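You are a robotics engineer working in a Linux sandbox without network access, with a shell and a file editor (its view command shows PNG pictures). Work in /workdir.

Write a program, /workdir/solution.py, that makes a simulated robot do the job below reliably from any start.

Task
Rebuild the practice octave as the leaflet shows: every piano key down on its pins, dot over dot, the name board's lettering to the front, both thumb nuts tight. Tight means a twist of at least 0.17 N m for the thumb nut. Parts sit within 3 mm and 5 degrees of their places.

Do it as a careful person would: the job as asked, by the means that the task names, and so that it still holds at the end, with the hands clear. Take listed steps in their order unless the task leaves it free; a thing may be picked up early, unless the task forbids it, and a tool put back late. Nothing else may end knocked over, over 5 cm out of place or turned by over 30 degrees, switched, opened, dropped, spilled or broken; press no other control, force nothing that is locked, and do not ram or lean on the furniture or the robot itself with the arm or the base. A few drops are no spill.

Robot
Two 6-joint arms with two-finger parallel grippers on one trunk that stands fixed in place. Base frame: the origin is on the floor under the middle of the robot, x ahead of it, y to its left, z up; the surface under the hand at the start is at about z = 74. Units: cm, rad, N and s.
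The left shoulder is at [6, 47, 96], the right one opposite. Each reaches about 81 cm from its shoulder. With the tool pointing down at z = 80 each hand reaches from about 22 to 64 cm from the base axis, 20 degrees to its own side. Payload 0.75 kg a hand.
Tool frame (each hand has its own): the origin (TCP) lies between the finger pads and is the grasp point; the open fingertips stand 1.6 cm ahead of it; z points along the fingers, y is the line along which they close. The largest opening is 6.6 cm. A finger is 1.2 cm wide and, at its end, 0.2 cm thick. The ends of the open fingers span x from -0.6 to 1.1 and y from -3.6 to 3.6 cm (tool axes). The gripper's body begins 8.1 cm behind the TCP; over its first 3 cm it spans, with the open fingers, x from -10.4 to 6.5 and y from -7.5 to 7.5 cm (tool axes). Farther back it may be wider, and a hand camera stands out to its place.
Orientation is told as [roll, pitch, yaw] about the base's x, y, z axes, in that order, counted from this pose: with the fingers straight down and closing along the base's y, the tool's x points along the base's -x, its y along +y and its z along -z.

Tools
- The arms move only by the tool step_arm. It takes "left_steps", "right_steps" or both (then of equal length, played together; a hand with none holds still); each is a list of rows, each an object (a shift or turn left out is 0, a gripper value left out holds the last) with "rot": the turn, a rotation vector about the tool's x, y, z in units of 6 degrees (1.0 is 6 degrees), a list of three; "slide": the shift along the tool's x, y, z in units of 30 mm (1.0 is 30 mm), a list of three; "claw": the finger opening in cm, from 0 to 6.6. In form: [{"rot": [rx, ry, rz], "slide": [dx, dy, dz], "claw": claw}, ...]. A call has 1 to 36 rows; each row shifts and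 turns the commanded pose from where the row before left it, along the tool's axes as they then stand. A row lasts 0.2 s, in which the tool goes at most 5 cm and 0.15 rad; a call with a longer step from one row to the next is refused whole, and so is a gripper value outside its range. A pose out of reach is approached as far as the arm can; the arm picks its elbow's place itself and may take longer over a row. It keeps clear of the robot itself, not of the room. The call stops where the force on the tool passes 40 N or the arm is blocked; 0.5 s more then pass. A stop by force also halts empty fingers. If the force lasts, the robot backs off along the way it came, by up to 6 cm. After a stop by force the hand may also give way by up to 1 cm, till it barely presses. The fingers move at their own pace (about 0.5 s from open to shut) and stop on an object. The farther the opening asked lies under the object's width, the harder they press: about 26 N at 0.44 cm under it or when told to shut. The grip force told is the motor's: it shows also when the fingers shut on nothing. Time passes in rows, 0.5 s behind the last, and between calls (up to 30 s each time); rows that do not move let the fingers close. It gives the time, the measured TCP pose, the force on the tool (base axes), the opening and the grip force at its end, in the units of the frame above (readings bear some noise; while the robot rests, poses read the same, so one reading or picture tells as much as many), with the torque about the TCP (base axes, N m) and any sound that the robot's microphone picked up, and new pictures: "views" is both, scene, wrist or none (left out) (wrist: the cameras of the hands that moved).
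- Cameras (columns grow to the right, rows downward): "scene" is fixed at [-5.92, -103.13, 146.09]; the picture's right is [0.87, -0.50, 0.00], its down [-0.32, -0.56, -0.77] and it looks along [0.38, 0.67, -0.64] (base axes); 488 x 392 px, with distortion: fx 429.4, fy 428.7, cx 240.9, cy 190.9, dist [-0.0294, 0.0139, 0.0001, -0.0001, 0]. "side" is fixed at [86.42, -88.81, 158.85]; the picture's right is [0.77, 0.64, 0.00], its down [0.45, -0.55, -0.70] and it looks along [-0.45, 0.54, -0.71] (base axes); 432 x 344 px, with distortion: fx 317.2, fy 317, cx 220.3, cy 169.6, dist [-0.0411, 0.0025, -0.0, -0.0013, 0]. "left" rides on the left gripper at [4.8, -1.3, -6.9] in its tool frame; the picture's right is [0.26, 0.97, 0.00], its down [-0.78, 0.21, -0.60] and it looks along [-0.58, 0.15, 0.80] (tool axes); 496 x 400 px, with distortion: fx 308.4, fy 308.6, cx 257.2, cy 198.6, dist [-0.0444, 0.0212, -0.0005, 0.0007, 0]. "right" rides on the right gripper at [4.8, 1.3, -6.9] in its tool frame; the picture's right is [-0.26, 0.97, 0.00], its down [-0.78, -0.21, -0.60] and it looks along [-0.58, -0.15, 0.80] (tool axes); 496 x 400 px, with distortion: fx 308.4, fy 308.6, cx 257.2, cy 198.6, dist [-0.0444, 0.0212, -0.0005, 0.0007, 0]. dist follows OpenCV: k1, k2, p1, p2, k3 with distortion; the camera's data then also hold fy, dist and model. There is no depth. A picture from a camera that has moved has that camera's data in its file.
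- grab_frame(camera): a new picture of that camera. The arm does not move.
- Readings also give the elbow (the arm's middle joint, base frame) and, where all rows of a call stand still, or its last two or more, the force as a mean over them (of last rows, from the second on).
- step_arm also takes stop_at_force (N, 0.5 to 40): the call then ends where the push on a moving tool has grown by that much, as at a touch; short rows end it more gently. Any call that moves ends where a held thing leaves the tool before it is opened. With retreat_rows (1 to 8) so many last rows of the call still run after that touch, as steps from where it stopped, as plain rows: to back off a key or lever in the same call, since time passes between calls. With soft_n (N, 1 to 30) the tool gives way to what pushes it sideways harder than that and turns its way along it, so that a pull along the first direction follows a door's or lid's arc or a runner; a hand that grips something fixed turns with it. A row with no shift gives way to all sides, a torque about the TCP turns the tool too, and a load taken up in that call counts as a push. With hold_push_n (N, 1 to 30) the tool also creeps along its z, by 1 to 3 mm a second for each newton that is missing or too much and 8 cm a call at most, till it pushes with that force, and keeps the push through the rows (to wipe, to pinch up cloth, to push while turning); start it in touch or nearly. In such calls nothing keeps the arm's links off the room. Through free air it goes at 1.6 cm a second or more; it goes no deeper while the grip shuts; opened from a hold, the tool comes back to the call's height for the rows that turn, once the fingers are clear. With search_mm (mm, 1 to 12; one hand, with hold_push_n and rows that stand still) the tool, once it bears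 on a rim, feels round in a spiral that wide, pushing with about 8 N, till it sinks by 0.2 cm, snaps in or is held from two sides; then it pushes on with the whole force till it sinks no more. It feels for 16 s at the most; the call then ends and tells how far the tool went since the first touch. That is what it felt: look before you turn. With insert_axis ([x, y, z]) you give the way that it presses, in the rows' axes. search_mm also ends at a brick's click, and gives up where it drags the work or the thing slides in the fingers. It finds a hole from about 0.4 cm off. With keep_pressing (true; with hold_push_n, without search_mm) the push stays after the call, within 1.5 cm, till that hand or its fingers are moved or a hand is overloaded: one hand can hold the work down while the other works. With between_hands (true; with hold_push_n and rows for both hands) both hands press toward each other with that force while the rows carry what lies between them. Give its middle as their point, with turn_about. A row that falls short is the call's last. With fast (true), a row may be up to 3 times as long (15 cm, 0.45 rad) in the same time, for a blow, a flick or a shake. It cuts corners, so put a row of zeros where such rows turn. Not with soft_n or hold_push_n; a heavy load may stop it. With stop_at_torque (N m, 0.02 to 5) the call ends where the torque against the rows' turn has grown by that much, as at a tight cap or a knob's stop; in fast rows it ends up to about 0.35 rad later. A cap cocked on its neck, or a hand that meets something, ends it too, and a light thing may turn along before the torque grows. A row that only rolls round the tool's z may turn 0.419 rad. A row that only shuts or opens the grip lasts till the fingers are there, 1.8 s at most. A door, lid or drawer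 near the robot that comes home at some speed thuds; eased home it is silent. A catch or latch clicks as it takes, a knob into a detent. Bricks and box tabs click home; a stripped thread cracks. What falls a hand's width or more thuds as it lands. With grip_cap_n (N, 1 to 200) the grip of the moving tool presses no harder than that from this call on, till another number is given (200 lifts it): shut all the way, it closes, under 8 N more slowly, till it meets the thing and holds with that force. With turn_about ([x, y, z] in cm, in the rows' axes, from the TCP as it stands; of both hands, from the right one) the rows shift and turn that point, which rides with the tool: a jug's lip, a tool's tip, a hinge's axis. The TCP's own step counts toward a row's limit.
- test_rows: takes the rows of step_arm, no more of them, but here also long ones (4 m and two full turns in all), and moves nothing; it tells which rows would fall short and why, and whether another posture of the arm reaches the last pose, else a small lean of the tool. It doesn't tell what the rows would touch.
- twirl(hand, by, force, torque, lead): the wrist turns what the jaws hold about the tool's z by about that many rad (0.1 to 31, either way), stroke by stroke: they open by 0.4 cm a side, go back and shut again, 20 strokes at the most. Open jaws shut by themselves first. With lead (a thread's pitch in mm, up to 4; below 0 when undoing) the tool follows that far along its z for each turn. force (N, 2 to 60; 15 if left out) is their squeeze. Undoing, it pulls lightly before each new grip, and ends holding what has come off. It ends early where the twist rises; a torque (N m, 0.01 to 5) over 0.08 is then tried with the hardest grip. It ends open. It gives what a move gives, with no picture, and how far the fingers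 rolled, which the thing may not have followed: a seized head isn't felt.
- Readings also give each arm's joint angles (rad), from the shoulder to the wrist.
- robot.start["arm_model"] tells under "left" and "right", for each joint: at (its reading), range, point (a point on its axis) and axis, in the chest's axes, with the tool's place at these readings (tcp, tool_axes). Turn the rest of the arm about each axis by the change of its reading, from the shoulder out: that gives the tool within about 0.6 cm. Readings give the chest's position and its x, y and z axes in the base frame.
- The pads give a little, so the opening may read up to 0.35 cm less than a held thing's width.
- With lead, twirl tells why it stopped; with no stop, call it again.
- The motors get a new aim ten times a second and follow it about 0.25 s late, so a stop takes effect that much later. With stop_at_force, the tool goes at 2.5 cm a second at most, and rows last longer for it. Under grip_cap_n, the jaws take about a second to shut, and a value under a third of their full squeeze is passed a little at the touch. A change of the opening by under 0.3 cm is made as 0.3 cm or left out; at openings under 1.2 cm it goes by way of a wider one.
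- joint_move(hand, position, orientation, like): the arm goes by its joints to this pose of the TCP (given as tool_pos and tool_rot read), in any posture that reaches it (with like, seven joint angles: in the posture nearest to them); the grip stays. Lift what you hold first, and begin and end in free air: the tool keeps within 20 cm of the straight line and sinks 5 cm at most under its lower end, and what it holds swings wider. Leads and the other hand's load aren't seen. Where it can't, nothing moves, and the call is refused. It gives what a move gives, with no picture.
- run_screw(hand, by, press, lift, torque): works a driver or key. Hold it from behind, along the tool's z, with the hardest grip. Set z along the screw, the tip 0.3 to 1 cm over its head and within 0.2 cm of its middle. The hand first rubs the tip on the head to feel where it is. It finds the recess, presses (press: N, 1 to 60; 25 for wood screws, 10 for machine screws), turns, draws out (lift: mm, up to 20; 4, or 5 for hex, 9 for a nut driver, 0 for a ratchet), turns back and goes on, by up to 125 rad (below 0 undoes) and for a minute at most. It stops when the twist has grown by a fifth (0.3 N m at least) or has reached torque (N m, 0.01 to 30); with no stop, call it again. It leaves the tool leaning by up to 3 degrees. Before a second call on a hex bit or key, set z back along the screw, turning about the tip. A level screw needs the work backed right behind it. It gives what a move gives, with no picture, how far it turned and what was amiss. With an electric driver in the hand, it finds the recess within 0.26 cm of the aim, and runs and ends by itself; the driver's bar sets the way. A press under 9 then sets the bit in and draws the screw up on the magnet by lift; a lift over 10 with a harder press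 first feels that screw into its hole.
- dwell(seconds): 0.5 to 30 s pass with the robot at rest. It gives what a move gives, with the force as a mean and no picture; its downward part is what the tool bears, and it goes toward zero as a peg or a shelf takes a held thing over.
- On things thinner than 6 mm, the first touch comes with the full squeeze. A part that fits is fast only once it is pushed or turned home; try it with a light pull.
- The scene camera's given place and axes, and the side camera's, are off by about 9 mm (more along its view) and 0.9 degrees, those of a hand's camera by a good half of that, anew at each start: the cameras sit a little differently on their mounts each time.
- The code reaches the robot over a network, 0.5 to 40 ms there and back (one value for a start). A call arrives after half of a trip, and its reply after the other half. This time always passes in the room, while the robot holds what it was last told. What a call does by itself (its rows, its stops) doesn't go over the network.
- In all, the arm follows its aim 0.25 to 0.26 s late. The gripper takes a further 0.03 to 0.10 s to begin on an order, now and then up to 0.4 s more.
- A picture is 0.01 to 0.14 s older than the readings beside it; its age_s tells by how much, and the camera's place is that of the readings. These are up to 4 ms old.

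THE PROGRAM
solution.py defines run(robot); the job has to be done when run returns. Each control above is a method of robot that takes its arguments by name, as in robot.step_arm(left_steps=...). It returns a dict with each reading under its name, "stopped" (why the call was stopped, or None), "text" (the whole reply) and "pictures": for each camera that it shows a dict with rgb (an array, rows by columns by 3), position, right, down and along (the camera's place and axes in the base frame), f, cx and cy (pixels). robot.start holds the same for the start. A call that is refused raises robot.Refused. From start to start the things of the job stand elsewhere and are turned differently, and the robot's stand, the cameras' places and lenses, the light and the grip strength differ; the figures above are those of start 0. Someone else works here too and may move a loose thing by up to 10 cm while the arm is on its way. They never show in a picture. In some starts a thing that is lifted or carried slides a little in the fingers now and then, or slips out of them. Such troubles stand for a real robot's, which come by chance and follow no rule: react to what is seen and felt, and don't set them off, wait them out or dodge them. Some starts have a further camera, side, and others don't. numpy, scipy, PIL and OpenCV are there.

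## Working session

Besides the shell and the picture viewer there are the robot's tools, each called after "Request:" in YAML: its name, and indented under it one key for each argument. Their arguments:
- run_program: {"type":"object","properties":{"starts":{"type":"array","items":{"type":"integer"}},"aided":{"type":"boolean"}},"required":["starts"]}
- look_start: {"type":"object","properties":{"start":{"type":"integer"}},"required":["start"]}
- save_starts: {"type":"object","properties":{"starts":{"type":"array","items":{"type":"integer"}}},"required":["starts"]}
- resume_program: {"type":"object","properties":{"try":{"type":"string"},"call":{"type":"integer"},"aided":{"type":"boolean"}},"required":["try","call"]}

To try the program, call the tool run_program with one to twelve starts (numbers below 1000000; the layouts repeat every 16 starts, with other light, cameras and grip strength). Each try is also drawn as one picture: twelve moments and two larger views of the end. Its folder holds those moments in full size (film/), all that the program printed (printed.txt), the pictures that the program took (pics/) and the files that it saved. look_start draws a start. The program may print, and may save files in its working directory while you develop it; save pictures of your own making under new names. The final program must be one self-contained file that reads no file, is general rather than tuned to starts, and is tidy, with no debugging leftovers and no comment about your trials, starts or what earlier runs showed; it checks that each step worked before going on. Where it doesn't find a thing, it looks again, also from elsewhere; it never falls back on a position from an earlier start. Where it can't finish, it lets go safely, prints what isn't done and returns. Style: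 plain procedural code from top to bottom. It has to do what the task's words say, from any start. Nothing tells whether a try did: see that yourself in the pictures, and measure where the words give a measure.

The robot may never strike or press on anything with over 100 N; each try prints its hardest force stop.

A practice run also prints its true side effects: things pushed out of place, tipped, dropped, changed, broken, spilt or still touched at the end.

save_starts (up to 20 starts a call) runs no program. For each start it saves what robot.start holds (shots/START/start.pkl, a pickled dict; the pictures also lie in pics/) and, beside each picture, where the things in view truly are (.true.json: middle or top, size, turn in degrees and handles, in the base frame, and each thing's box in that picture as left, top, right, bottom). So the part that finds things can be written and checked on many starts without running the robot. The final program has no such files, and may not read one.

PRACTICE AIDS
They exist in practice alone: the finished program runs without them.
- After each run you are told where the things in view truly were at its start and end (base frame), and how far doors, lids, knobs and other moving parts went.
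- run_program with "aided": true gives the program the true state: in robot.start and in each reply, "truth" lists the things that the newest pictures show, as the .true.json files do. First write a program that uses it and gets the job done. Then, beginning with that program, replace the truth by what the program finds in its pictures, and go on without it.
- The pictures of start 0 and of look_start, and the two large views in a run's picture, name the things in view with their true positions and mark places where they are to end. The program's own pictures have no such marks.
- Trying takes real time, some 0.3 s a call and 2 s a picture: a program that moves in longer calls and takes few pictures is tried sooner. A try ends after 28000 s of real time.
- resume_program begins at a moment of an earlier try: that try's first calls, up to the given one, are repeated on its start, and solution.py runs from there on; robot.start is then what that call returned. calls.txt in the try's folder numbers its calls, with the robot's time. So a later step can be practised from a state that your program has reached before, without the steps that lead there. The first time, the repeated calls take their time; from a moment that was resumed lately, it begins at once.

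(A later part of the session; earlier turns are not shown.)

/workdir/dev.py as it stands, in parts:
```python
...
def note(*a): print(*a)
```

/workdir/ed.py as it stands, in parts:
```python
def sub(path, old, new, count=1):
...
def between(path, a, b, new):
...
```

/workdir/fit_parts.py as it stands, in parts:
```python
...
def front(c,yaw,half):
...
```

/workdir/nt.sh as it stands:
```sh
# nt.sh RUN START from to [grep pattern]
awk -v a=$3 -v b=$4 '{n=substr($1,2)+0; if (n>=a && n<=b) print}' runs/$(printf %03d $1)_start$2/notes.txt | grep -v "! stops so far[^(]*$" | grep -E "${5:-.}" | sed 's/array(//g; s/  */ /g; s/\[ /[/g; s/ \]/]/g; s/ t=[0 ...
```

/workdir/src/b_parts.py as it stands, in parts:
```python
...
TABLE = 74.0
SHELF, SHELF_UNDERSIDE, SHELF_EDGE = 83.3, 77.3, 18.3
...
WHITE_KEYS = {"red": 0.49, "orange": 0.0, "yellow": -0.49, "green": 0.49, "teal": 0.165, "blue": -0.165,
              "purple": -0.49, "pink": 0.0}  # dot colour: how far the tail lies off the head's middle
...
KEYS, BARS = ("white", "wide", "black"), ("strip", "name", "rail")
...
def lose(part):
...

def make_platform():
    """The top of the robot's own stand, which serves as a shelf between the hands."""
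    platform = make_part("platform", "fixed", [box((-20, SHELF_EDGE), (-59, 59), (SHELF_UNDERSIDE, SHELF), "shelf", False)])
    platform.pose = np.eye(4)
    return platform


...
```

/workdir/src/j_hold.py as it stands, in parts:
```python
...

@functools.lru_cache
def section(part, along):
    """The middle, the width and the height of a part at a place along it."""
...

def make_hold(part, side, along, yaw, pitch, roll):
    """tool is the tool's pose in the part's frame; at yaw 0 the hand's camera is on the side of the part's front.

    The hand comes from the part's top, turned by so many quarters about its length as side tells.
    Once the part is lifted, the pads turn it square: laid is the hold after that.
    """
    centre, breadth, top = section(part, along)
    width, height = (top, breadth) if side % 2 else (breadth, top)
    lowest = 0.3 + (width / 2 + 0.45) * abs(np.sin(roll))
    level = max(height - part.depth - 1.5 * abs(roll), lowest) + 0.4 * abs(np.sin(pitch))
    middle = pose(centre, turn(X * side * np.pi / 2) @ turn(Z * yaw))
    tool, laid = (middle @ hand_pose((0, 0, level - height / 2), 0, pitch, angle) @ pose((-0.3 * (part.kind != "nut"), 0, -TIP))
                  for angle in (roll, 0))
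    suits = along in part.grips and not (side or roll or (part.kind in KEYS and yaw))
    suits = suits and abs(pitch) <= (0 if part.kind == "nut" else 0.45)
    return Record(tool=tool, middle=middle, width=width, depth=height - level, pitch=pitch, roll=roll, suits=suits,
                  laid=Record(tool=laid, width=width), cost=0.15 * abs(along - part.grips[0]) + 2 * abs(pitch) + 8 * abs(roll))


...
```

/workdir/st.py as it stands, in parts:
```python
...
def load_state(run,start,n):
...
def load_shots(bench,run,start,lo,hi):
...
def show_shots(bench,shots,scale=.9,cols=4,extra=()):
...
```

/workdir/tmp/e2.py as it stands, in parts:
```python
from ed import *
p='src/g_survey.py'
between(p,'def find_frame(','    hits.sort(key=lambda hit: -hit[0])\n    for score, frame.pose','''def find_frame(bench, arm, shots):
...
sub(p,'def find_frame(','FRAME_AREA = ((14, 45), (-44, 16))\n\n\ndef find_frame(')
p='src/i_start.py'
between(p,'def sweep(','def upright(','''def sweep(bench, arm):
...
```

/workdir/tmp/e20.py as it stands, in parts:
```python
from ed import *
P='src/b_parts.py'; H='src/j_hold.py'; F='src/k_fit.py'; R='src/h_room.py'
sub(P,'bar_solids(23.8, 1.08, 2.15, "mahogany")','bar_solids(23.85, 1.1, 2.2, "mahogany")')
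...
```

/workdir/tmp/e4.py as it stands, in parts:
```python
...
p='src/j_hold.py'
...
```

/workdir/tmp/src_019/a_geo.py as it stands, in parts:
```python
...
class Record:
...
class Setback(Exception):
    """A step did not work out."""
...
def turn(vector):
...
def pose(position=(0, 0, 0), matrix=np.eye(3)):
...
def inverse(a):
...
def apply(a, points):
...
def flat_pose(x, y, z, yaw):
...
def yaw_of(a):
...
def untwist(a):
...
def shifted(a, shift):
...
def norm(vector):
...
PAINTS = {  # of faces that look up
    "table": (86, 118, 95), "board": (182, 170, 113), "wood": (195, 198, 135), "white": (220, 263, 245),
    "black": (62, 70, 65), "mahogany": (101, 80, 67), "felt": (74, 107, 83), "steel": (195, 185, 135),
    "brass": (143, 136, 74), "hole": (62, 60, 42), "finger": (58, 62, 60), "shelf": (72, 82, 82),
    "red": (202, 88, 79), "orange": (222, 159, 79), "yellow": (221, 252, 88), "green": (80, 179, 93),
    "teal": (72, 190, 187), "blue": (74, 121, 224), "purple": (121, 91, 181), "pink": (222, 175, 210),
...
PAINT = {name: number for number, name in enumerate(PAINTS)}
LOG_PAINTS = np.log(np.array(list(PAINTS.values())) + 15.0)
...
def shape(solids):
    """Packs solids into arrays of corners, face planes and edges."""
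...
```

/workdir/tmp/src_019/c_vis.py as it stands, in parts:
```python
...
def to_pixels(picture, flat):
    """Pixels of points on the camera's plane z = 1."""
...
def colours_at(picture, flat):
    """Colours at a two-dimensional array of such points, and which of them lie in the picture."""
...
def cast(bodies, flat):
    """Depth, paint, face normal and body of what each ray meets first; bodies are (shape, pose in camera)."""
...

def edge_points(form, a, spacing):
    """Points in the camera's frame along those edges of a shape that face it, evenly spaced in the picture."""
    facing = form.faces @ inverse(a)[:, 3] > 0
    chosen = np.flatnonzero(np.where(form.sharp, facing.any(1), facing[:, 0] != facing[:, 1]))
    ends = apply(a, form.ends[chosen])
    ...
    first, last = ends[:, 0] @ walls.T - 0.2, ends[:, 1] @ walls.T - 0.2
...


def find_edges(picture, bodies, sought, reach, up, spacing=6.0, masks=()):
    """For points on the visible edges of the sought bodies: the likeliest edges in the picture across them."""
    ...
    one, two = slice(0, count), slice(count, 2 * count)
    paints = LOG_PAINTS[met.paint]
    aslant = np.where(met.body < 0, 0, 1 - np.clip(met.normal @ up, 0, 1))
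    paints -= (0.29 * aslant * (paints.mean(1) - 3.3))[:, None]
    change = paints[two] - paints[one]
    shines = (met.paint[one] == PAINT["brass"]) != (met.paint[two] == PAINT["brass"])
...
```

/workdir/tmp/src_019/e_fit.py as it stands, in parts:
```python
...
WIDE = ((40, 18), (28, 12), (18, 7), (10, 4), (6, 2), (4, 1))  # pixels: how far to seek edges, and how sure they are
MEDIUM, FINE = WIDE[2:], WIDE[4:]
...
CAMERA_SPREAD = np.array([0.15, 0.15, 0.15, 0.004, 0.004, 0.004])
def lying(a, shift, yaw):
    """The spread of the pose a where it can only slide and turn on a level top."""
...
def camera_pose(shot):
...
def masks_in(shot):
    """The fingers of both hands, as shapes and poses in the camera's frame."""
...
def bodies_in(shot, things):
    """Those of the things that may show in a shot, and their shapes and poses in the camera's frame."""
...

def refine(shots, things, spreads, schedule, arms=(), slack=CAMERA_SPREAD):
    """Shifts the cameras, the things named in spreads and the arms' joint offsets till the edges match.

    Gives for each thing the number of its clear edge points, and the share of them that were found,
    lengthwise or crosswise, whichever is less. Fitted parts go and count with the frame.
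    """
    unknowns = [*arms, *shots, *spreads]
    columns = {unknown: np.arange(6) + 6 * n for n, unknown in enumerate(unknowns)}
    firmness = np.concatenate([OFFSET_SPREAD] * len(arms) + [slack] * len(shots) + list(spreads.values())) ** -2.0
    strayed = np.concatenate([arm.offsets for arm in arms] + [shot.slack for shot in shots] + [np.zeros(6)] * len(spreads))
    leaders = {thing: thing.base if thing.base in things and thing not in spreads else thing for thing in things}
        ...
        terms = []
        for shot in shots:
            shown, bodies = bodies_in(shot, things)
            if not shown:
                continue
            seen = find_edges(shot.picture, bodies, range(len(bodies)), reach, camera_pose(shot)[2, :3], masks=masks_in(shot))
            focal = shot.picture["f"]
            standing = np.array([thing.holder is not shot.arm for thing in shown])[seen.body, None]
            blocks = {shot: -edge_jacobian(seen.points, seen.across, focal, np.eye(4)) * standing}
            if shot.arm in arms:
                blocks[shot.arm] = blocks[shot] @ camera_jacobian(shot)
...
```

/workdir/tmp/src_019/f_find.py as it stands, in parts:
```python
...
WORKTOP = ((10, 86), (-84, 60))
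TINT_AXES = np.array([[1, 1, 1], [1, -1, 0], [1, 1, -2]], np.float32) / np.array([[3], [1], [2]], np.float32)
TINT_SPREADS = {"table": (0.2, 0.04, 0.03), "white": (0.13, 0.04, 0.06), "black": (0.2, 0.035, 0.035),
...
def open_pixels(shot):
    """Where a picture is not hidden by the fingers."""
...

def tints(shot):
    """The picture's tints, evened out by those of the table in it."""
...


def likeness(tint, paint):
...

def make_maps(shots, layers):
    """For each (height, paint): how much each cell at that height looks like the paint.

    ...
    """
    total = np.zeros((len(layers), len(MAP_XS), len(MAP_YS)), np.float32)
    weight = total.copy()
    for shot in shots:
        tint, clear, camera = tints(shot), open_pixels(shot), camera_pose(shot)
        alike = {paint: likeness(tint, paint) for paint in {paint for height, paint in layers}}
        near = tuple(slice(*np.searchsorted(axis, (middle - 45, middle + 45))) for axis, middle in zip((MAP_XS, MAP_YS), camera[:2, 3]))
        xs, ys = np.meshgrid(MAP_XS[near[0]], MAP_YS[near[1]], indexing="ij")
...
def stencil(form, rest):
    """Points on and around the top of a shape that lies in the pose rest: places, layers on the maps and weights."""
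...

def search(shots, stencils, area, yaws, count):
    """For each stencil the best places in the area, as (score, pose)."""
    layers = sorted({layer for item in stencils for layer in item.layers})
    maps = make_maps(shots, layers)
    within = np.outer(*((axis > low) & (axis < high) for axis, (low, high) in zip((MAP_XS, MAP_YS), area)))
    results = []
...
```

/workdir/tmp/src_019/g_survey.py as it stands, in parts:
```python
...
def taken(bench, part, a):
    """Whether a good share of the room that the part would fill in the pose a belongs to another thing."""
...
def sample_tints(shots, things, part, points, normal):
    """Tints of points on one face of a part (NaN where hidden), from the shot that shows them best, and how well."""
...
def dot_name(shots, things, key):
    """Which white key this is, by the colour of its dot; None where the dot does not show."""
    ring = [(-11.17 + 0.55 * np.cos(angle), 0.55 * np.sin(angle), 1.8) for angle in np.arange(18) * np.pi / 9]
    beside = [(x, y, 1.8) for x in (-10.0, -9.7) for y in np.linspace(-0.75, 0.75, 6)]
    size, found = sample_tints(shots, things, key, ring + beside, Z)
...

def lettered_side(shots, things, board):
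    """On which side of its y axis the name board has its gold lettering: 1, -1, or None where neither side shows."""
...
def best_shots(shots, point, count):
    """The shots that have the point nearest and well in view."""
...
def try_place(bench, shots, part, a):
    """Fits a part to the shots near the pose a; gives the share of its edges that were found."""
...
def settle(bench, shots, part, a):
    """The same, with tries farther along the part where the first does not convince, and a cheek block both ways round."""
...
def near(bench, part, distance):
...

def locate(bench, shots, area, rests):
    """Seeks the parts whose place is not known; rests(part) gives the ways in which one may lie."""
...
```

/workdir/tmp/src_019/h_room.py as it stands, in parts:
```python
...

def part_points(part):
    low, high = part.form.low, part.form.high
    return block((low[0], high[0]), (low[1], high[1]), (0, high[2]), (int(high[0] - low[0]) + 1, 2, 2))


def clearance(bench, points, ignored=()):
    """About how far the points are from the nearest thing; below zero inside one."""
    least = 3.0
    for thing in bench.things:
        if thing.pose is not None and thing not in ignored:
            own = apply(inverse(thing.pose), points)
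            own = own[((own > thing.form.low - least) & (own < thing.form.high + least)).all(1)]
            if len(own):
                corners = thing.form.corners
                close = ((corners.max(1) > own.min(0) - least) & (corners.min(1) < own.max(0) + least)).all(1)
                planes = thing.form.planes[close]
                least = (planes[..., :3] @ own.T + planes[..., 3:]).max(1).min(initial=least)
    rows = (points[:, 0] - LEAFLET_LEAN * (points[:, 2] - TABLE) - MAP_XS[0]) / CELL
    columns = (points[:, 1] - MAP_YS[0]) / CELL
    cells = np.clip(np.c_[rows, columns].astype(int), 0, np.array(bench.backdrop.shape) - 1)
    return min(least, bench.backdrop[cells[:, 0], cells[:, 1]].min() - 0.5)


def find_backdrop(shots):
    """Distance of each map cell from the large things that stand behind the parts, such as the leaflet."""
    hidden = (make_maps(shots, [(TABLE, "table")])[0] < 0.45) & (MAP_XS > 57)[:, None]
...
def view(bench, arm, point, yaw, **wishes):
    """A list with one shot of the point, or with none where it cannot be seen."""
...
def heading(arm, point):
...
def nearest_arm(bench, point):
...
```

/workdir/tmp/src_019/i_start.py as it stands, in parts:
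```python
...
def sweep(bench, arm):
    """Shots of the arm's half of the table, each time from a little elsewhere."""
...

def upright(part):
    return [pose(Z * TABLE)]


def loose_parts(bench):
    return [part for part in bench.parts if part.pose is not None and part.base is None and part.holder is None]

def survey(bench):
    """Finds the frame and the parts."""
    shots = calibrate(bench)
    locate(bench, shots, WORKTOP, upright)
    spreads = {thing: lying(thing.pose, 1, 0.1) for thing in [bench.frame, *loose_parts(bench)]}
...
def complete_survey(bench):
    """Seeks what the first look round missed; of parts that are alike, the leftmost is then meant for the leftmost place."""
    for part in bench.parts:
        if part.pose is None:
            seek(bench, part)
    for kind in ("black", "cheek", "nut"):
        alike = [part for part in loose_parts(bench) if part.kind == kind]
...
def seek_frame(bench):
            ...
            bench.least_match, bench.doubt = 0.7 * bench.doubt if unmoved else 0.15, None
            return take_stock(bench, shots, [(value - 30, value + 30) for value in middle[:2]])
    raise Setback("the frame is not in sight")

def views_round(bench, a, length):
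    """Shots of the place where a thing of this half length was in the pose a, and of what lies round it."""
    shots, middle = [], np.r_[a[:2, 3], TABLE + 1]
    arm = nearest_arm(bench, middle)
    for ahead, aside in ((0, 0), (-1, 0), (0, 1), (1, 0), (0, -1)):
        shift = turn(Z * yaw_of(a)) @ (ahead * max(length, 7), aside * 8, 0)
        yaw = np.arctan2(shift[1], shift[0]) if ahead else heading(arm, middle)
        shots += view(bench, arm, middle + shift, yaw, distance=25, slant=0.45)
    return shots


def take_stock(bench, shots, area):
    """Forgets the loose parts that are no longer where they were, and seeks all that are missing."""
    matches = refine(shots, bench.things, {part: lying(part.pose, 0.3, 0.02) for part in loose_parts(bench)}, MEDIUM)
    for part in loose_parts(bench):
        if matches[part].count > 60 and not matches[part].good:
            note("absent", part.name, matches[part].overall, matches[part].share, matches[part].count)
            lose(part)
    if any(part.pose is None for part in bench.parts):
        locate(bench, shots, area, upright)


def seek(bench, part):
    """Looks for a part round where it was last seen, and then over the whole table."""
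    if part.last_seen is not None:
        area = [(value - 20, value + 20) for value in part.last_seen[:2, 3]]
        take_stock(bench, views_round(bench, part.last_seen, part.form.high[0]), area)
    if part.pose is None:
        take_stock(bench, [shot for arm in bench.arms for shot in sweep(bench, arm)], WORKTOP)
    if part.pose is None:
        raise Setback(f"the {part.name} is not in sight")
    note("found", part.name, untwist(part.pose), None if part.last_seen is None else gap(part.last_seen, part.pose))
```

```bash
cd /workdir && for d in runs/019_start3{4,7,8,9} runs/020_start4{0,2,4,5}; do awk '/ == /{name=$4 $5; n=0} /helper/{n++; if(n<3) printf "%s %s/%s/%s; ", (n==1?name:""), $4,$5,$8}' $d/notes.txt | sed 's/\[//g' | cut -c1-230; echo; done; W=150 ./nt.sh 20 46 204 218 ; python calls.py 20 46 213 216
```

```text
frontstrip 0.49/0.51/464.0;  0.3/0.28/495.0; nameboard 0.41/0.3/1140.0;  0.51/0.4/1166.0; railright 0.52/0.53/588.0;  0.65/0.56/581.0; 

frontstrip 0.55/0.47/951.0;  0.41/0.15/882.0; 

frontstrip 0.61/0.31/976.0;  0.47/0.39/924.0; nameboard 0.45/0.3/1033.0;  0.4/0.3/1018.0; railright 0.51/0.49/569.0;  0.64/0.6/568.0; 

frontstrip 0.15/0.13/892.0; frontstrip 0.66/0.57/884.0;  0.54/0.52/921.0; nameboard 0.34/0.22/996.0;  0.46/0.34/974.0; railright 0.67/0.61/547.0;  0.67/0.62/541.0; 

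nameboard 0.41/0.24/617.0;  0.5/0.43/538.0; nameboard 0.37/0.23/625.0;  0.49/0.42/532.0; nameboard 0.39/0.23/603.0;  0.49/0.41/519.0; nameboard 0.37/0.22/605.0;  0.47/0.37/519.0; 

nameboard 0.59/0.56/671.0;  0.58/0.46/668.0; nameboard 0.54/0.51/716.0;  0.57/0.4/669.0; nameboard 0.58/0.4/625.0;  0.56/0.48/608.0; nameboard 0.53/0.33/655.0;  0.58/0.49/640.0; 

nameboard 0.47/0.46/718.0;  0.47/0.38/603.0; nameboard 0.54/0.46/741.0;  0.51/0.37/726.0; nameboard 0.57/0.48/701.0;  0.48/0.37/685.0; nameboard 0.54/0.49/718.0;  0.51/0.49/694.0; 

nameboard 0.36/0.29/677.0;  0.47/0.3/630.0; nameboard 0.45/0.41/775.0;  0.54/0.32/730.0; nameboard 0.35/0.23/674.0;  0.42/0.33/567.0; nameboard 0.37/0.25/649.0;  0.41/0.29/547.0; 

[208] checked 0.47 0.43 164.0 [0.07 0.059 -0.042 0.005 -0.006 0.001] [-0.099 0.016] [22.764 -14.829 74. -0. 0. -0.005] [-0.081 -0.104 -0.128 -0.002 0.
[208] checkpoint
[208] == name board right 0.0 0 0 False
[210] sight name board right 0.4 0.41 149.0 [0.015 -0.007 -0. -0. -0. -0.001] [-0.033 -0.117 0.003 0.001 0.003 0.]
[212] sight name board right 0.34 0.33 181.0 [-0.031 -0.005 -0. -0. -0. -0.004] [0.01 -0.097 -0.033 0.001 0. -0.002]
[215] gripped 0.89 [0.044 -0.058 -0.026 -0.003 0. 0.003]
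[216] ! stopped in row 5 (right hand): the held thing left the tool; the commanded pose is now the measured one
[216] SETBACK the name board slipped out of the hand
[216] checkpoint
213 step_ r 6 [-0.1   0.06  2.35] [35.87, -14.69, 82.38] [-0.004, 0.023, 1.502] F [-3.6, -3.1, -1.2] M [0.15, -0.26, 0.01] 2.56
214 step_ r 4 [-0.   -0.05 -0.02] [36.13, -14.72, 82.42] [-0.007, 0.024, 1.506] F [-3.0, -3.2, -1.2] M [0.22, -0.16, -0.02] 2.56
215 step_ r 1 [0. 0. 0.] [36.11, -14.72, 82.43] [-0.005, 0.025, 1.504] F [-2.9, -3.0, 0.7] M [0.19, -0.21, 0.11] 0.89
216 step_ r 6 [ 0.12 -0.14 -5.03] [36.22, -14.68, 87.53] [-0.011, 0.021, 1.503] F [3.9, 4.0, 1.6] M [-0.23, 0.14, -0.01] 0.0 stopped in row 5 (right hand): the held thing left the tool; the commanded pose is now the measured one
```

```bash
cd /workdir && cat > tmp/e21.py <<'EOF'
from ed import *
P='src/b_parts.py'; E='src/e_fit.py'; D='src/f_find.py'; G='src/g_survey.py'; H='src/j_hold.py'; F='src/k_fit.py'; R='src/h_room.py'; S='src/i_start.py'

# --- refine with steady cameras
sub(E,'''def refine(shots, things, spreads, schedule, arms=(), slack=CAMERA_SPREAD):
    """Shifts the cameras, the things named in spreads and the arms' joint offsets till the edges match.
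''','''def refine(shots, things, spreads, schedule, arms=(), slack=CAMERA_SPREAD):
    """Shifts the cameras, the things named in spreads and the arms' joint offsets till the edges match.

    With no slack the cameras stay as they are, and the other things count only for what they hide.
''')
sub(E,'''    unknowns = [*arms, *shots, *spreads]
''','''    cameras = [] if slack is None else shots
    unknowns = [*arms, *cameras, *spreads]
''')
sub(E,'[slack] * len(shots)','[slack] * len(cameras)')
sub(E,'[shot.slack for shot in shots] + [np.zeros(6)]','[shot.slack for shot in cameras] + [np.zeros(6)]')
sub(E,'''            if not shown:
                continue
            seen = find_edges(shot.picture, bodies, range(len(bodies)), reach,''','''            sought = [n for n, thing in enumerate(shown) if cameras or thing in spreads]
            if not sought:
                continue
            seen = find_edges(shot.picture, bodies, sought, reach,''')
sub(E,'''np.eye(4)) * standing}
''','''np.eye(4)) * standing} if cameras else {}
''')
sub(E,'''        for shot in shots:
            shot.slack = strayed''','''        for shot in cameras:
            shot.slack = strayed''')

# --- maps that discount what is known
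between(D,'def make_maps(','    total = np.zeros((len(layers)','''def expected_paints(shot, things):
    """The paint that the things would show at each pixel."""
    picture = shot.picture
    height, width = picture["rgb"].shape[:2]
    pixels = np.dstack(np.meshgrid(np.arange(1.5, width, 4), np.arange(1.5, height, 4)))
    lens = np.array([[picture["f"], 0, picture["cx"]], [0, picture["f"], picture["cy"]], Z])
    flat = cv2.undistortPoints(pixels.reshape(-1, 1, 2), lens, np.array(picture.get("dist", np.zeros(5))))[:, 0]
    paints = cast(bodies_in(shot, things)[1] + masks_in(shot), flat).paint.reshape(pixels.shape[:2])
    return cv2.resize(paints.astype(np.uint8), (width, height), interpolation=cv2.INTER_NEAREST)


def likenesses(shot, paints, known):
    """How much each pixel looks like each of the paints. What the known things explain counts as table, and half as itself."""
    tint, expected = tints(shot), expected_paints(shot, known)
    alike = {paint: np.minimum(likeness(tint, paint), np.where(expected == PAINT[paint], np.float32(0.5), 1)) for paint in paints}
    alike["table"] = sum(likeness(tint, list(PAINTS)[number]) * (expected == number) for number in np.unique(expected))
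    return alike


def make_maps(shots, layers, known=()):
    """For each (height, paint): how much each cell at that height looks like the paint.

    A cell counts as table if any shot shows the table through it.
    """
''')
sub(D,'''        tint, clear, camera = tints(shot), open_pixels(shot), camera_pose(shot)
        alike = {paint: likeness(tint, paint) for paint in {paint for height, paint in layers}}
''','''        alike, clear, camera = likenesses(shot, {paint for height, paint in layers}, known), open_pixels(shot), camera_pose(shot)
''')
sub(D,'def search(shots, stencils, area, yaws, count):','def search(shots, stencils, area, yaws, count, known=()):')
sub(D,'maps = make_maps(shots, layers)\n    within','maps = make_maps(shots, layers, known)\n    within')

# --- dots by hue
between(G,'    beside = [(x, y, 1.8) for x in (-10.0, -9.7)','def lettered_side','''    beside = [(-11.17 + ahead * x, aside * y, 1.8) for x, y in ((0.75, 0.8), (1.0, 0.55), (1.1, 0.1))
              for ahead in (1, -1) for aside in (1, -1)]
    size, found = sample_tints(shots, things, key, ring + beside, Z)
    if size < 0.01:
        return None
    dot = found[:18] - np.nanmedian(found[18:], axis=0)
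    dot = np.nanmedian(dot[np.argsort(-np.abs(dot).sum(1))[:12]], axis=0)
    known = (LOG_PAINTS[[PAINT[colour] for colour in WHITE_KEYS]] - LOG_PAINTS[PAINT["white"]]) @ TINT_AXES.T
    misses = np.hypot(np.angle((dot[1:] @ (1, 1j)) / (known[:, 1:] @ (1, 1j))), 0.7 * (dot[0] - 0.9 * known[:, 0]))
    return list(WHITE_KEYS)[misses.argmin()] + " key" if misses.min() < 0.4 and norm(dot[1:]) > 0.13 else None


''')
between(G,'def locate(',None,'''def locate(bench, shots):
    """Seeks the parts that stand upright on the table."""
    models = {part.kind: Record(**vars(part)) for part in bench.parts if part.pose is None}.values()
    results = search(shots, [stencil(model.form, resting(model, 0)) for model in models], WORKTOP, ALL_YAWS, 14)
    hits = sorted(((*hit, model) for model, found in zip(models, results) for hit in found if hit[0] > 0.5), key=lambda hit: -hit[0])
    for score, a, model in hits + [hit for hit in hits if hit[2].kind == "white"][:8]:
        kin = ("white", "wide") if model.kind in ("white", "wide") else (model.kind,)
        wanted = [part for part in bench.parts if part.pose is None and part.kind in kin]
        if not wanted or taken(bench, model, a):
            continue
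        part = wanted[0]
        if len(kin) > 1:
            probe = Record(**vars(model))
            share = settle(bench, shots, probe, a)
            name = dot_name(shots, [probe, *near(bench, probe, 10)], probe)
            named = [key for key in wanted if key.name == name]
            if not named:
                for key in wanted:
                    key.last_seen = probe.pose if key.last_seen is None and name is None and share > 0.25 else key.last_seen
                continue
            part = named[0]
            a = probe.pose @ pose(Y * (model.tail - part.tail))
        if settle(bench, shots, part, a) < 0.25 or taken(bench, part, part.pose):
            part.pose = None
        elif part.kind == "name":
            orient(bench, shots, part)


def orient(bench, shots, bar):
    """Of the four poses in which a bar looks the same, takes the likeliest; the name board's lettering tells its front."""
    before = bar.pose if bar.last_seen is None else bar.last_seen
    alike = [bar.pose @ turned_over(bar, axis * np.pi) for axis in (0 * X, X, Y, Z)]
    side = lettered_side(shots, [bar, *near(bench, bar, 10)], bar) if bar.kind == "name" else 0
    if side is None:
        return lose(bar)
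    alike = [a for a in alike if side * a[:3, 1] @ bar.pose[:3, 1] >= 0]
    bar.pose = max(alike, key=lambda a: 2 * a[2, 2] + a[:3, 0] @ before[:3, 0])


# ---------------------------------------------------------------- finding a part that has fallen or been moved

ON_TABLE = ((0, 0),)  # pitch, and height above the table
ON_THINGS = ((0, 1.7), (0, 3.2), (0, 4.7), (0, SHELF - TABLE), *itertools.product((0.12, -0.12, 0.24, -0.24), (0, 2.2)))
ANY_WAY = np.array([1.0, 1.0, 1.0, 0.25, 0.08, 0.08])
SURE, LIKELY = 0.42, 0.28


def sides_of(part):
    """The sides on which a part can be told to lie."""
    return range(2 if part.kind in (*BARS, "nut") else 4)


def judge(bench, shots, part, a, schedule):
    """Fits a part near the pose a, free to tilt; gives how well it matches there, and the pose."""
    probe = Record(**{**vars(part), "pose": a})
    others = near(bench, probe, 6)
    match = refine(best_shots(shots, a[:3, 3], 4), [probe, *others], {probe: ANY_WAY}, schedule, slack=None)[probe]
    spine = apply(probe.pose, [section(part, along)[0] for along in np.linspace(-0.9, 0.9, 13) * part.form.high[0]])
    sunk = clearance(bench, spine) < -0.1 or spine[:, 2].min() < TABLE + 0.1
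    return (0.7 * match.overall + 0.3 * match.share) * (not sunk), probe.pose


def variants(part, a):
    """The part on the same line as in the pose a: on each of its sides, and either way round."""
    yaws = (0,) if part.kind in (*BARS, "nut") else (0, np.pi)
    return [a @ turned_over(part, Z * yaw) @ turned_over(part, X * side * np.pi / 2) for yaw in yaws for side in sides_of(part)]


def best_pose(bench, shots, part, area):
    """Seeks one part whichever way it lies, on the table or on other things; gives how well it matches and the pose."""
    tried = [(0.0, part.last_seen)]
    for tilts in (ON_TABLE, ON_THINGS):
        patterns = [stencil(part.form, resting(part, side, *tilt)) for side in sides_of(part) for tilt in tilts]
        hits = sorted(sum(search(shots, patterns, area, ALL_YAWS, 3, bench.things), []), key=lambda hit: -hit[0])
        seeds, lines = [], []
        for score, a in hits:
            line = apply(a, [(along * part.form.high[0], 0, part.form.high[2] / 2) for along in (1, -1)])
            if len(lines) < 7 and all(min(np.abs(line - other).max(), np.abs(line[::-1] - other).max()) > 1.3 for other in lines):
                lines.append(line)
                seeds += variants(part, a)
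        if part.last_seen is not None:
            seeds += [part.last_seen] if tilts is ON_TABLE else near_place(bench, part)
        rough = sorted((judge(bench, shots, part, a, WIDE[2:5]) for a in seeds), key=lambda item: -item[0])
        better = [judge(bench, shots, part, a @ pose(X * along), WIDE[3:]) for score, a in rough[:3]
                  for along in (0, 1.2, -1.2)[:1 if part.kind == "nut" else 3]]
        tried += [item for item in better if fits_name(bench, shots, part, item[1])]
        best = max(tried, key=lambda item: item[0])
        if best[0] > SURE:
            again = [judge(bench, shots, part, a, WIDE[2:]) for a in variants(part, best[1])[1:]]
            return max([best, *again], key=lambda item: item[0])
    return best


def near_place(bench, part):
    """Poses in which the part would be in its place or hang over it."""
    return [bench.frame.pose @ part.place @ pose(Z * (height + abs(pitch) * part.form.high[0]), turn(Y * pitch))
            for height in (0, 1.5) for pitch in (0, 0.06, -0.06, 0.12, -0.12)]


def fits_name(bench, shots, part, a):
    """Whether nothing tells against this being the part: a white key must not show another's dot."""
    probe = Record(**{**vars(part), "pose": a})
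    return part.kind not in ("white", "wide") or dot_name(shots, [probe, *near(bench, probe, 10)], probe) in (part.name, None)


def adopt(bench, shots, part, a):
    """Takes the pose a as the part's; one that is nearly upright on the table or the shelf is made exactly so."""
    part.pose = a
    if part.kind in BARS or (part.kind == "nut" and a[2, 2] < 0):
        orient(bench, shots, part)
    if part.pose is None:
        return
    for level in (TABLE, SHELF):
        if part.pose[2, 2] > 0.99 and np.abs(apply(part.pose, np.outer((1, -1), X * part.form.high[0]))[:, 2] - level).max() < 0.45:
            try_place(bench, shots, part, flat_pose(*part.pose[:2, 3], level, yaw_of(part.pose)))
    corners = apply(inverse(bench.frame.pose @ part.place) @ part.pose, part.form.corners)
    if (corners > part.form.low - 0.45).all() and (corners < part.form.high + 0.45 + Z * 0.5 * (part.kind == "nut")).all():
        part.base = bench.frame
''')
sub(D,'TINT_AXES = np','ALL_YAWS = np.arange(0, 2 * np.pi, 0.04)\nTINT_AXES = np')
s=open(H).read(); i=s.index('@functools.lru_cache\ndef section'); j=s.index('def make_hold'); sec=s[i:j]; open(H,'w').write(s[:i]+s[j:])
s=open(R).read(); i=s.index('def part_points'); j=s.index('def clearance'); open(R,'w').write(s[:i]+s[j:])
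sub(P,'def make_platform():',sec+'''def part_points(part):
    """Points along the edges of a part."""
    sections = [section(part, along) for along in np.linspace(-0.99, 0.99, int(2 * part.form.high[0]) + 1) * part.form.high[0]]
    return np.array([np.add(middle, (0, y * width, z * height)) for middle, width, height in sections
                     for y in (-0.5, 0.5) for z in (-0.5, 0.5)])


def turned_over(part, vector):
    """A turn about the part's middle."""
    middle = pose((0, part.tail, section(part, 0.0)[2] / 2))
    return middle @ pose(matrix=turn(vector)) @ inverse(middle)


def resting(part, side, pitch=0.0, height=0.0):
    """The pose of a part that lies over the origin, turned about its length by so many quarters, so high above the table."""
    a = pose(matrix=turn(Y * pitch)) @ turned_over(part, -X * side * np.pi / 2)
    return shifted(a, Z * (TABLE + height - apply(a, part_points(part))[:, 2].min()))


def sides_up(part):
    """The sides from which a hand can come at the part as it lies."""
    return [side for side in range(4) if part.pose[2, :3] @ turn(X * side * np.pi / 2) @ Z > 0.45]


def make_platform():''')
sub(P,'def part_points(part):','@functools.lru_cache\ndef part_points(part):')

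# --- seeking
sub(S,'''def upright(part):
    return [pose(Z * TABLE)]


''','')
sub(S,'locate(bench, shots, WORKTOP, upright)','locate(bench, shots)')
sub(S,'''def survey(bench):''','''def freedom(part, shift, angle):
    """The spread of a loose part's pose: one that stands upright can only slide and turn."""
    return lying(part.pose, shift, angle) if part.pose[2, 2] > 0.99999 else np.array([shift, shift / 2, shift / 2, angle, angle / 2, angle / 2])


def survey(bench):''')
sub(S,'return take_stock(bench, shots, [(value - 30, value + 30) for value in middle[:2]])','return take_stock(bench, shots)')
between(S,'def views_round(',None,'''def views_round(bench, a, length):
    """Shots of the place where a thing of this half length was in the pose a, and of what lies round it."""
    shots, middle = [], np.r_[a[:2, 3], 2 + (SHELF if a[0, 3] < SHELF_EDGE and a[2, 3] > SHELF - 1 else TABLE)]
    arm = nearest_arm(bench, middle)
    for ahead, aside in ((0, 0), (-1, 0), (0, 1), (1, 0), (0, -1)):
        shift = turn(Z * yaw_of(a)) @ (ahead * max(length, 7), aside * 8, 0)
        yaw = np.arctan2(shift[1], shift[0]) if ahead else heading(arm, middle)
        shots += view(bench, arm, middle + shift, yaw, distance=25, slant=0.45)
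    return shots


def take_stock(bench, shots):
    """Fits the shots to what is known, and forgets the loose parts that are no longer where they were."""
    spreads = {part: freedom(part, 0.3, 0.02) for part in loose_parts(bench)}
    matches = refine(shots, bench.things, {bench.frame: lying(bench.frame.pose, 0.1, 0.005), **spreads}, MEDIUM)
    for part in spreads:
        if matches[part].count > 100 and matches[part].overall < 0.15:
            note("absent", part.name, matches[part].overall, matches[part].share, matches[part].count)
            lose(part)


def seek(bench, part):
    """Looks for a part round where it was last seen, then over the whole table, and then round what looked like it there."""
    for close in (True, False, True):
        if close and part.last_seen is None:
            continue
        area = [(value - 18, value + 18) for value in part.last_seen[:2, 3]] if close else WORKTOP
        shots = views_round(bench, part.last_seen, part.form.high[0]) if close else sum((sweep(bench, arm) for arm in bench.arms), [])
        take_stock(bench, shots)
        score, a = best_pose(bench, shots, part, area)
        note("sought", part.name, close, score, a is not None and untwist(a))
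        if close and score > LIKELY:
            adopt(bench, shots, part, a)
        if part.pose is not None:
            return
        part.last_seen = a if score > 0.6 * LIKELY else part.last_seen
    raise Setback(f"the {part.name} is not in sight")
''')
sub(S,'''    for part in bench.parts:
        if part.pose is None:
            seek(bench, part)
''','''    seek_all(bench)
''')
open(S,'a').write('''

def seek_all(bench):
    """Seeks every part whose whereabouts are not known, since the hands could run into it."""
    for part in bench.parts:
        if part.pose is None:
            seek(bench, part)
''')
EOF
python - < tmp/e21.py && python -c "import dev" && cat > tmp/t2.py <<'EOF'
from st import *
import dev
b=load_state(20,46,216); S=load_shots(b,20,46,217,228); p=b.parts[16]; print([s.n for s in S])
t=time.time(); take_stock(b,S); print(time.time()-t)
sc,a=best_pose(b,S,p,[(v-18,v+18) for v in p.last_seen[:2,3]]); print(sc,untwist(a),time.time()-t)
adopt(b,S,p,a); print(p.pose, p.base is not None)
show_shots(b,S,.9,3)
EOF
python - < tmp/t2.py
```

```text
[219, 221, 223, 225, 227]
2.926529884338379
0.573838587299118 [ 18.519 -15.138  73.683   0.004  -0.      1.575] 6.052862882614136
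None False
```

View /workdir/tmp/a.png

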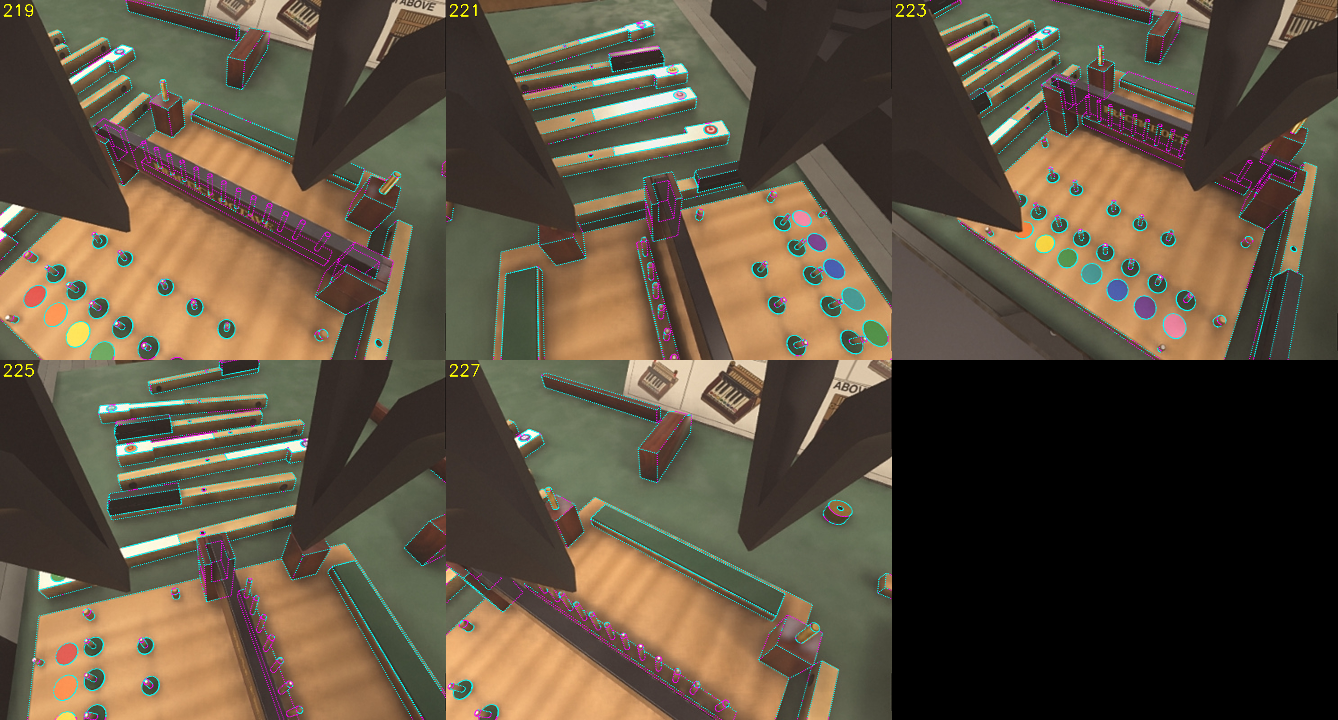

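```bash
cd /workdir && cat > tmp/e22.py <<'EOF'
from ed import *
V='src/c_vis.py'; G='src/g_survey.py'; D='src/f_find.py'
sub(V,'''    paints = LOG_PAINTS[met.paint]
    aslant = np.where(met.body < 0, 0, 1 - np.clip(met.normal @ up, 0, 1))
    paints -= (0.29 * aslant * (paints.mean(1) - 3.3))[:, None]
''','''    paints = shaded(met, up)
''')
sub(V,'def edge_points(','''def shaded(met, up):
    """The logarithms of the colours that the rays meet; steep faces are darker."""
    paints, aslant = LOG_PAINTS[met.paint], np.where(met.body < 0, 0, 1 - np.clip(met.normal @ up, 0, 1))
    return paints - (0.29 * aslant * (paints.mean(1) - 3.3))[:, None]


def edge_points(''')
between(G,'def judge(','def variants(','''def colour_match(shots, part, others):
    """How well the colours on a part and those round it agree with it, and by how much better than with its absence."""
    points = part_points(part)[::1 + int(part.form.high[0] > 8)]
    middles = np.array([section(part, along)[0] for along in points[:, 0]])
    points = np.vstack([middles + share * (points - middles) * way for share in (0.6, 1.9) for way in ((1, 1, 1), (1, 1, 0), (1, 0, 1))])
    rows = [np.zeros((0, 3))]
    for shot in shots:
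        shown, bodies = bodies_in(shot, [part, *others])
        if part in shown:
            places = apply(bodies[0][1], points)
            flat = places[:, :2] / np.maximum(places[:, 2:], 0.1)
            tint = cv2.remap(tints(shot), *to_pixels(shot.picture, flat[None]), cv2.INTER_LINEAR)[0]
            mets = [cast(masks_in(shot) + bodies[first:], flat) for first in (0, 1)]
            misses = [(tint - shaded(met, camera_pose(shot)[2, :3]) @ TINT_AXES.T) / (0.4, 0.09, 0.1) for met in mets]
            agreements = [1 / (1 + (miss ** 2).sum(1) / 3) ** 2 for miss in misses]
            rows.append(np.c_[mets[0].body == 2, *agreements][colours_at(shot.picture, flat[None])[1][0] & ~np.isin(mets[0].body, (0, 1))])
    rows = np.vstack(rows)
    on, around = rows[rows[:, 0] > 0], rows[rows[:, 0] == 0]
    return on[:, 1].sum() / (len(on) + 5), around[:, 1].sum() / (len(around) + 5), (on[:, 1] - on[:, 2]).sum() / (len(on) + 5), len(on) / len(points)


def judge(bench, shots, part, a, schedule):
    """Fits a part near the pose a, free to tilt; gives how well it matches there, and the pose."""
    probe = Record(**{**vars(part), "pose": a})
    others, shots = near(bench, probe, 6), best_shots(shots, a[:3, 3], 4)
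    match = refine(shots, [probe, *others], {probe: ANY_WAY}, schedule, slack=None)[probe]
    spine = apply(probe.pose, [section(part, along)[0] for along in np.linspace(-0.9, 0.9, 13) * part.form.high[0]])
    sunk = clearance(bench, spine) < -0.1 or apply(probe.pose, part_points(part))[:, 2].min() < TABLE - 0.5
    bench.last = (match.overall, match.share, match.count, *colour_match(shots, probe, others))
    return (0.7 * match.overall + 0.3 * match.share) * (not sunk), probe.pose


''')
sub(G,'''            seeds += [part.last_seen] if tilts is ON_TABLE else near_place(bench, part)''','''            seeds += [part.last_seen, *near_place(bench, part)] * (tilts is ON_TABLE)''')
sub(D,'''def tints(shot):''','''@functools.lru_cache(32)
def tints(shot):''')
sub('src/b_parts.py','@functools.lru_cache\ndef section','@functools.lru_cache(4000)\ndef section')
EOF
python - < tmp/e22.py && cat > tmp/t3.py <<'EOF'
from st import *
import dev
for run,start,n,lo,hi in ((20,46,216,217,228),(20,44,74,39,48),(20,41,109,110,120),(20,40,61,62,72)):
  b=load_state(run,start,n); S=load_shots(b,run,start,lo,hi); take_stock(b,S)
  c=np.mean([apply(camera_pose(s),Z*25)[:2] for s in S],0); area=[(v-18,v+18) for v in c]; print('--',start,c)
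  for k in (0,8,13,15,16,17,18):
    p=Record(**vars(b.parts[k])); p.pose=None; p.last_seen=None; t=time.time()
    sc,a=best_pose(b,S,p,area)
    if a is None: print(p.name,'none'); continue
    judge(b,S,p,a,FINE); print(f'{p.name:12s}',round(sc,2),a[:3,3].round(1),a[2,:3].round(1),np.round(b.last,2),round(time.time()-t))
EOF
python - < tmp/t3.py
```

```text
-- 46 [ 37.857 -13.714]
red key      0.12 [28.7 -8.6 77.6] [ 0.  -0.1 -1. ] [  0.11   0.11 351.     0.4    0.77  -0.46   1.62] 22
black key    0.12 [24.2 -5.2 76.7] [0.2 1.  0. ] [  0.13   0.09 372.     0.46   0.67  -0.32   1.22] 23
cheek block  0.19 [ 36.9 -11.3  78.7] [-0.   0.1 -1. ] [  0.25   0.09 201.     0.17   0.65  -0.18   2.48] 20
front strip none
name board   0.4 [ 36.  -14.8  78.8] [-0.  0.  1.] [  0.4    0.4  542.     0.43   0.47   0.35   2.05] 8
rail         0.09 [ 31.8 -15.9  76. ] [-0.   1.   0.1] [  0.06   0.14 198.     0.67   0.83  -0.16   1.68] 9
thumb nut    0.16 [ 27.2 -22.6  77.3] [ 0.  -1.   0.1] [ 0.17  0.12 92.    0.24  0.76 -0.48  1.01] 6
-- 44 [33.34  39.087]
red key      0.57 [31.3 38.3 74. ] [-0. -0.  1.] [  0.6    0.51 822.     0.74   0.71   0.67   1.96] 8
black key    0.28 [33.6 38.9 74.1] [-0. -0.  1.] [  0.32   0.2  740.     0.52   0.64   0.45   2.22] 18
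cheek block  0.34 [47.5 20.4 78.7] [ 0.   0.4 -0.9] [  0.41   0.19 141.     0.22   0.4   -0.47   1.2 ] 15
front strip  0.28 [49.4 20.7 75.1] [ 0.1 -0.1  1. ] [  0.42   0.01 205.     0.3    0.7   -0.31   1.17] 6
name board   0.07 [17.5 37.  75.4] [-0.   1.   0.1] [ 0.09  0.05 79.    0.32  0.74  0.03  0.27] 7
rail         0.15 [40.1 38.7 75.1] [ 0. -1. -0.] [  0.22   0.01 469.     0.29   0.72  -0.02   2.35] 6
thumb nut    0.34 [43.1 25.3 75.2] [ 0.  -1.  -0.2] [  0.36   0.28 103.     0.12   0.6    0.1    1.46] 5
-- 41 [ 40.07  -15.676]
red key      0.05 [ 24.7 -11.7  76.6] [ 0.   0.2 -1. ] [ 0.05  0.01 95.    0.48  0.72 -0.26  0.73] 22
black key    0.13 [ 25.3 -16.2  76.4] [-0.   1.  -0.2] [  0.14   0.13 276.     0.47   0.56  -0.36   0.88] 23
cheek block  0.21 [57.6 -6.1 79.4] [-0.2  0.9 -0.5] [ 0.19  0.19 74.    0.45  0.86 -0.1   1.45] 22
front strip  0.35 [ 47.5 -17.8  74.5] [-0.   0.1  1. ] [  0.29   0.   174.     0.15   0.54  -0.52   1.  ] 8
name board   0.36 [ 38.5 -16.7  78.8] [0.  0.1 1. ] [  0.42   0.4  537.     0.5    0.38   0.42   2.03] 9
rail none
thumb nut    0.13 [ 26.  -17.6  83.2] [-0.   0.1  1. ] [  0.14   0.11 124.     0.2    0.6   -0.46   0.57] 6
-- 40 [65.72  15.057]
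red key      0.16 [70.9 -4.6 78.1] [ 0.1 -0.8 -0.6] [  0.19   0.19 417.     0.06   0.22  -0.06   1.57] 20
black key    0.25 [63.1 15.7 77.4] [ 0.   0.1 -1. ] [  0.28   0.21 656.     0.09   0.72  -0.05   2.07] 19
cheek block  0.3 [60.9 -3.8 75.1] [-0.  -0.1  1. ] [ 0.35  0.15 68.    0.4   0.66 -0.05  0.74] 17
front strip  0.26 [54.8 13.7 76.7] [0.1 0.7 0.7] [  0.35   0.25 235.     0.42   0.65  -0.16   1.61] 7
name board   0.62 [63.2 15.3 74. ] [-0.  0.  1.] [  0.62   0.61 486.     0.7    0.5    0.6    2.23] 3
rail         0.12 [46.6 15.3 77.6] [ 0. -1.  0.] [  0.17   0.02 221.     0.2    0.71  -0.5    0.66] 8
thumb nut    0.33 [48.5  8.7 76.2] [-0.  -1.   0.1] [ 0.33  0.19 34.    0.13  0.67 -0.51  0.53] 5
```

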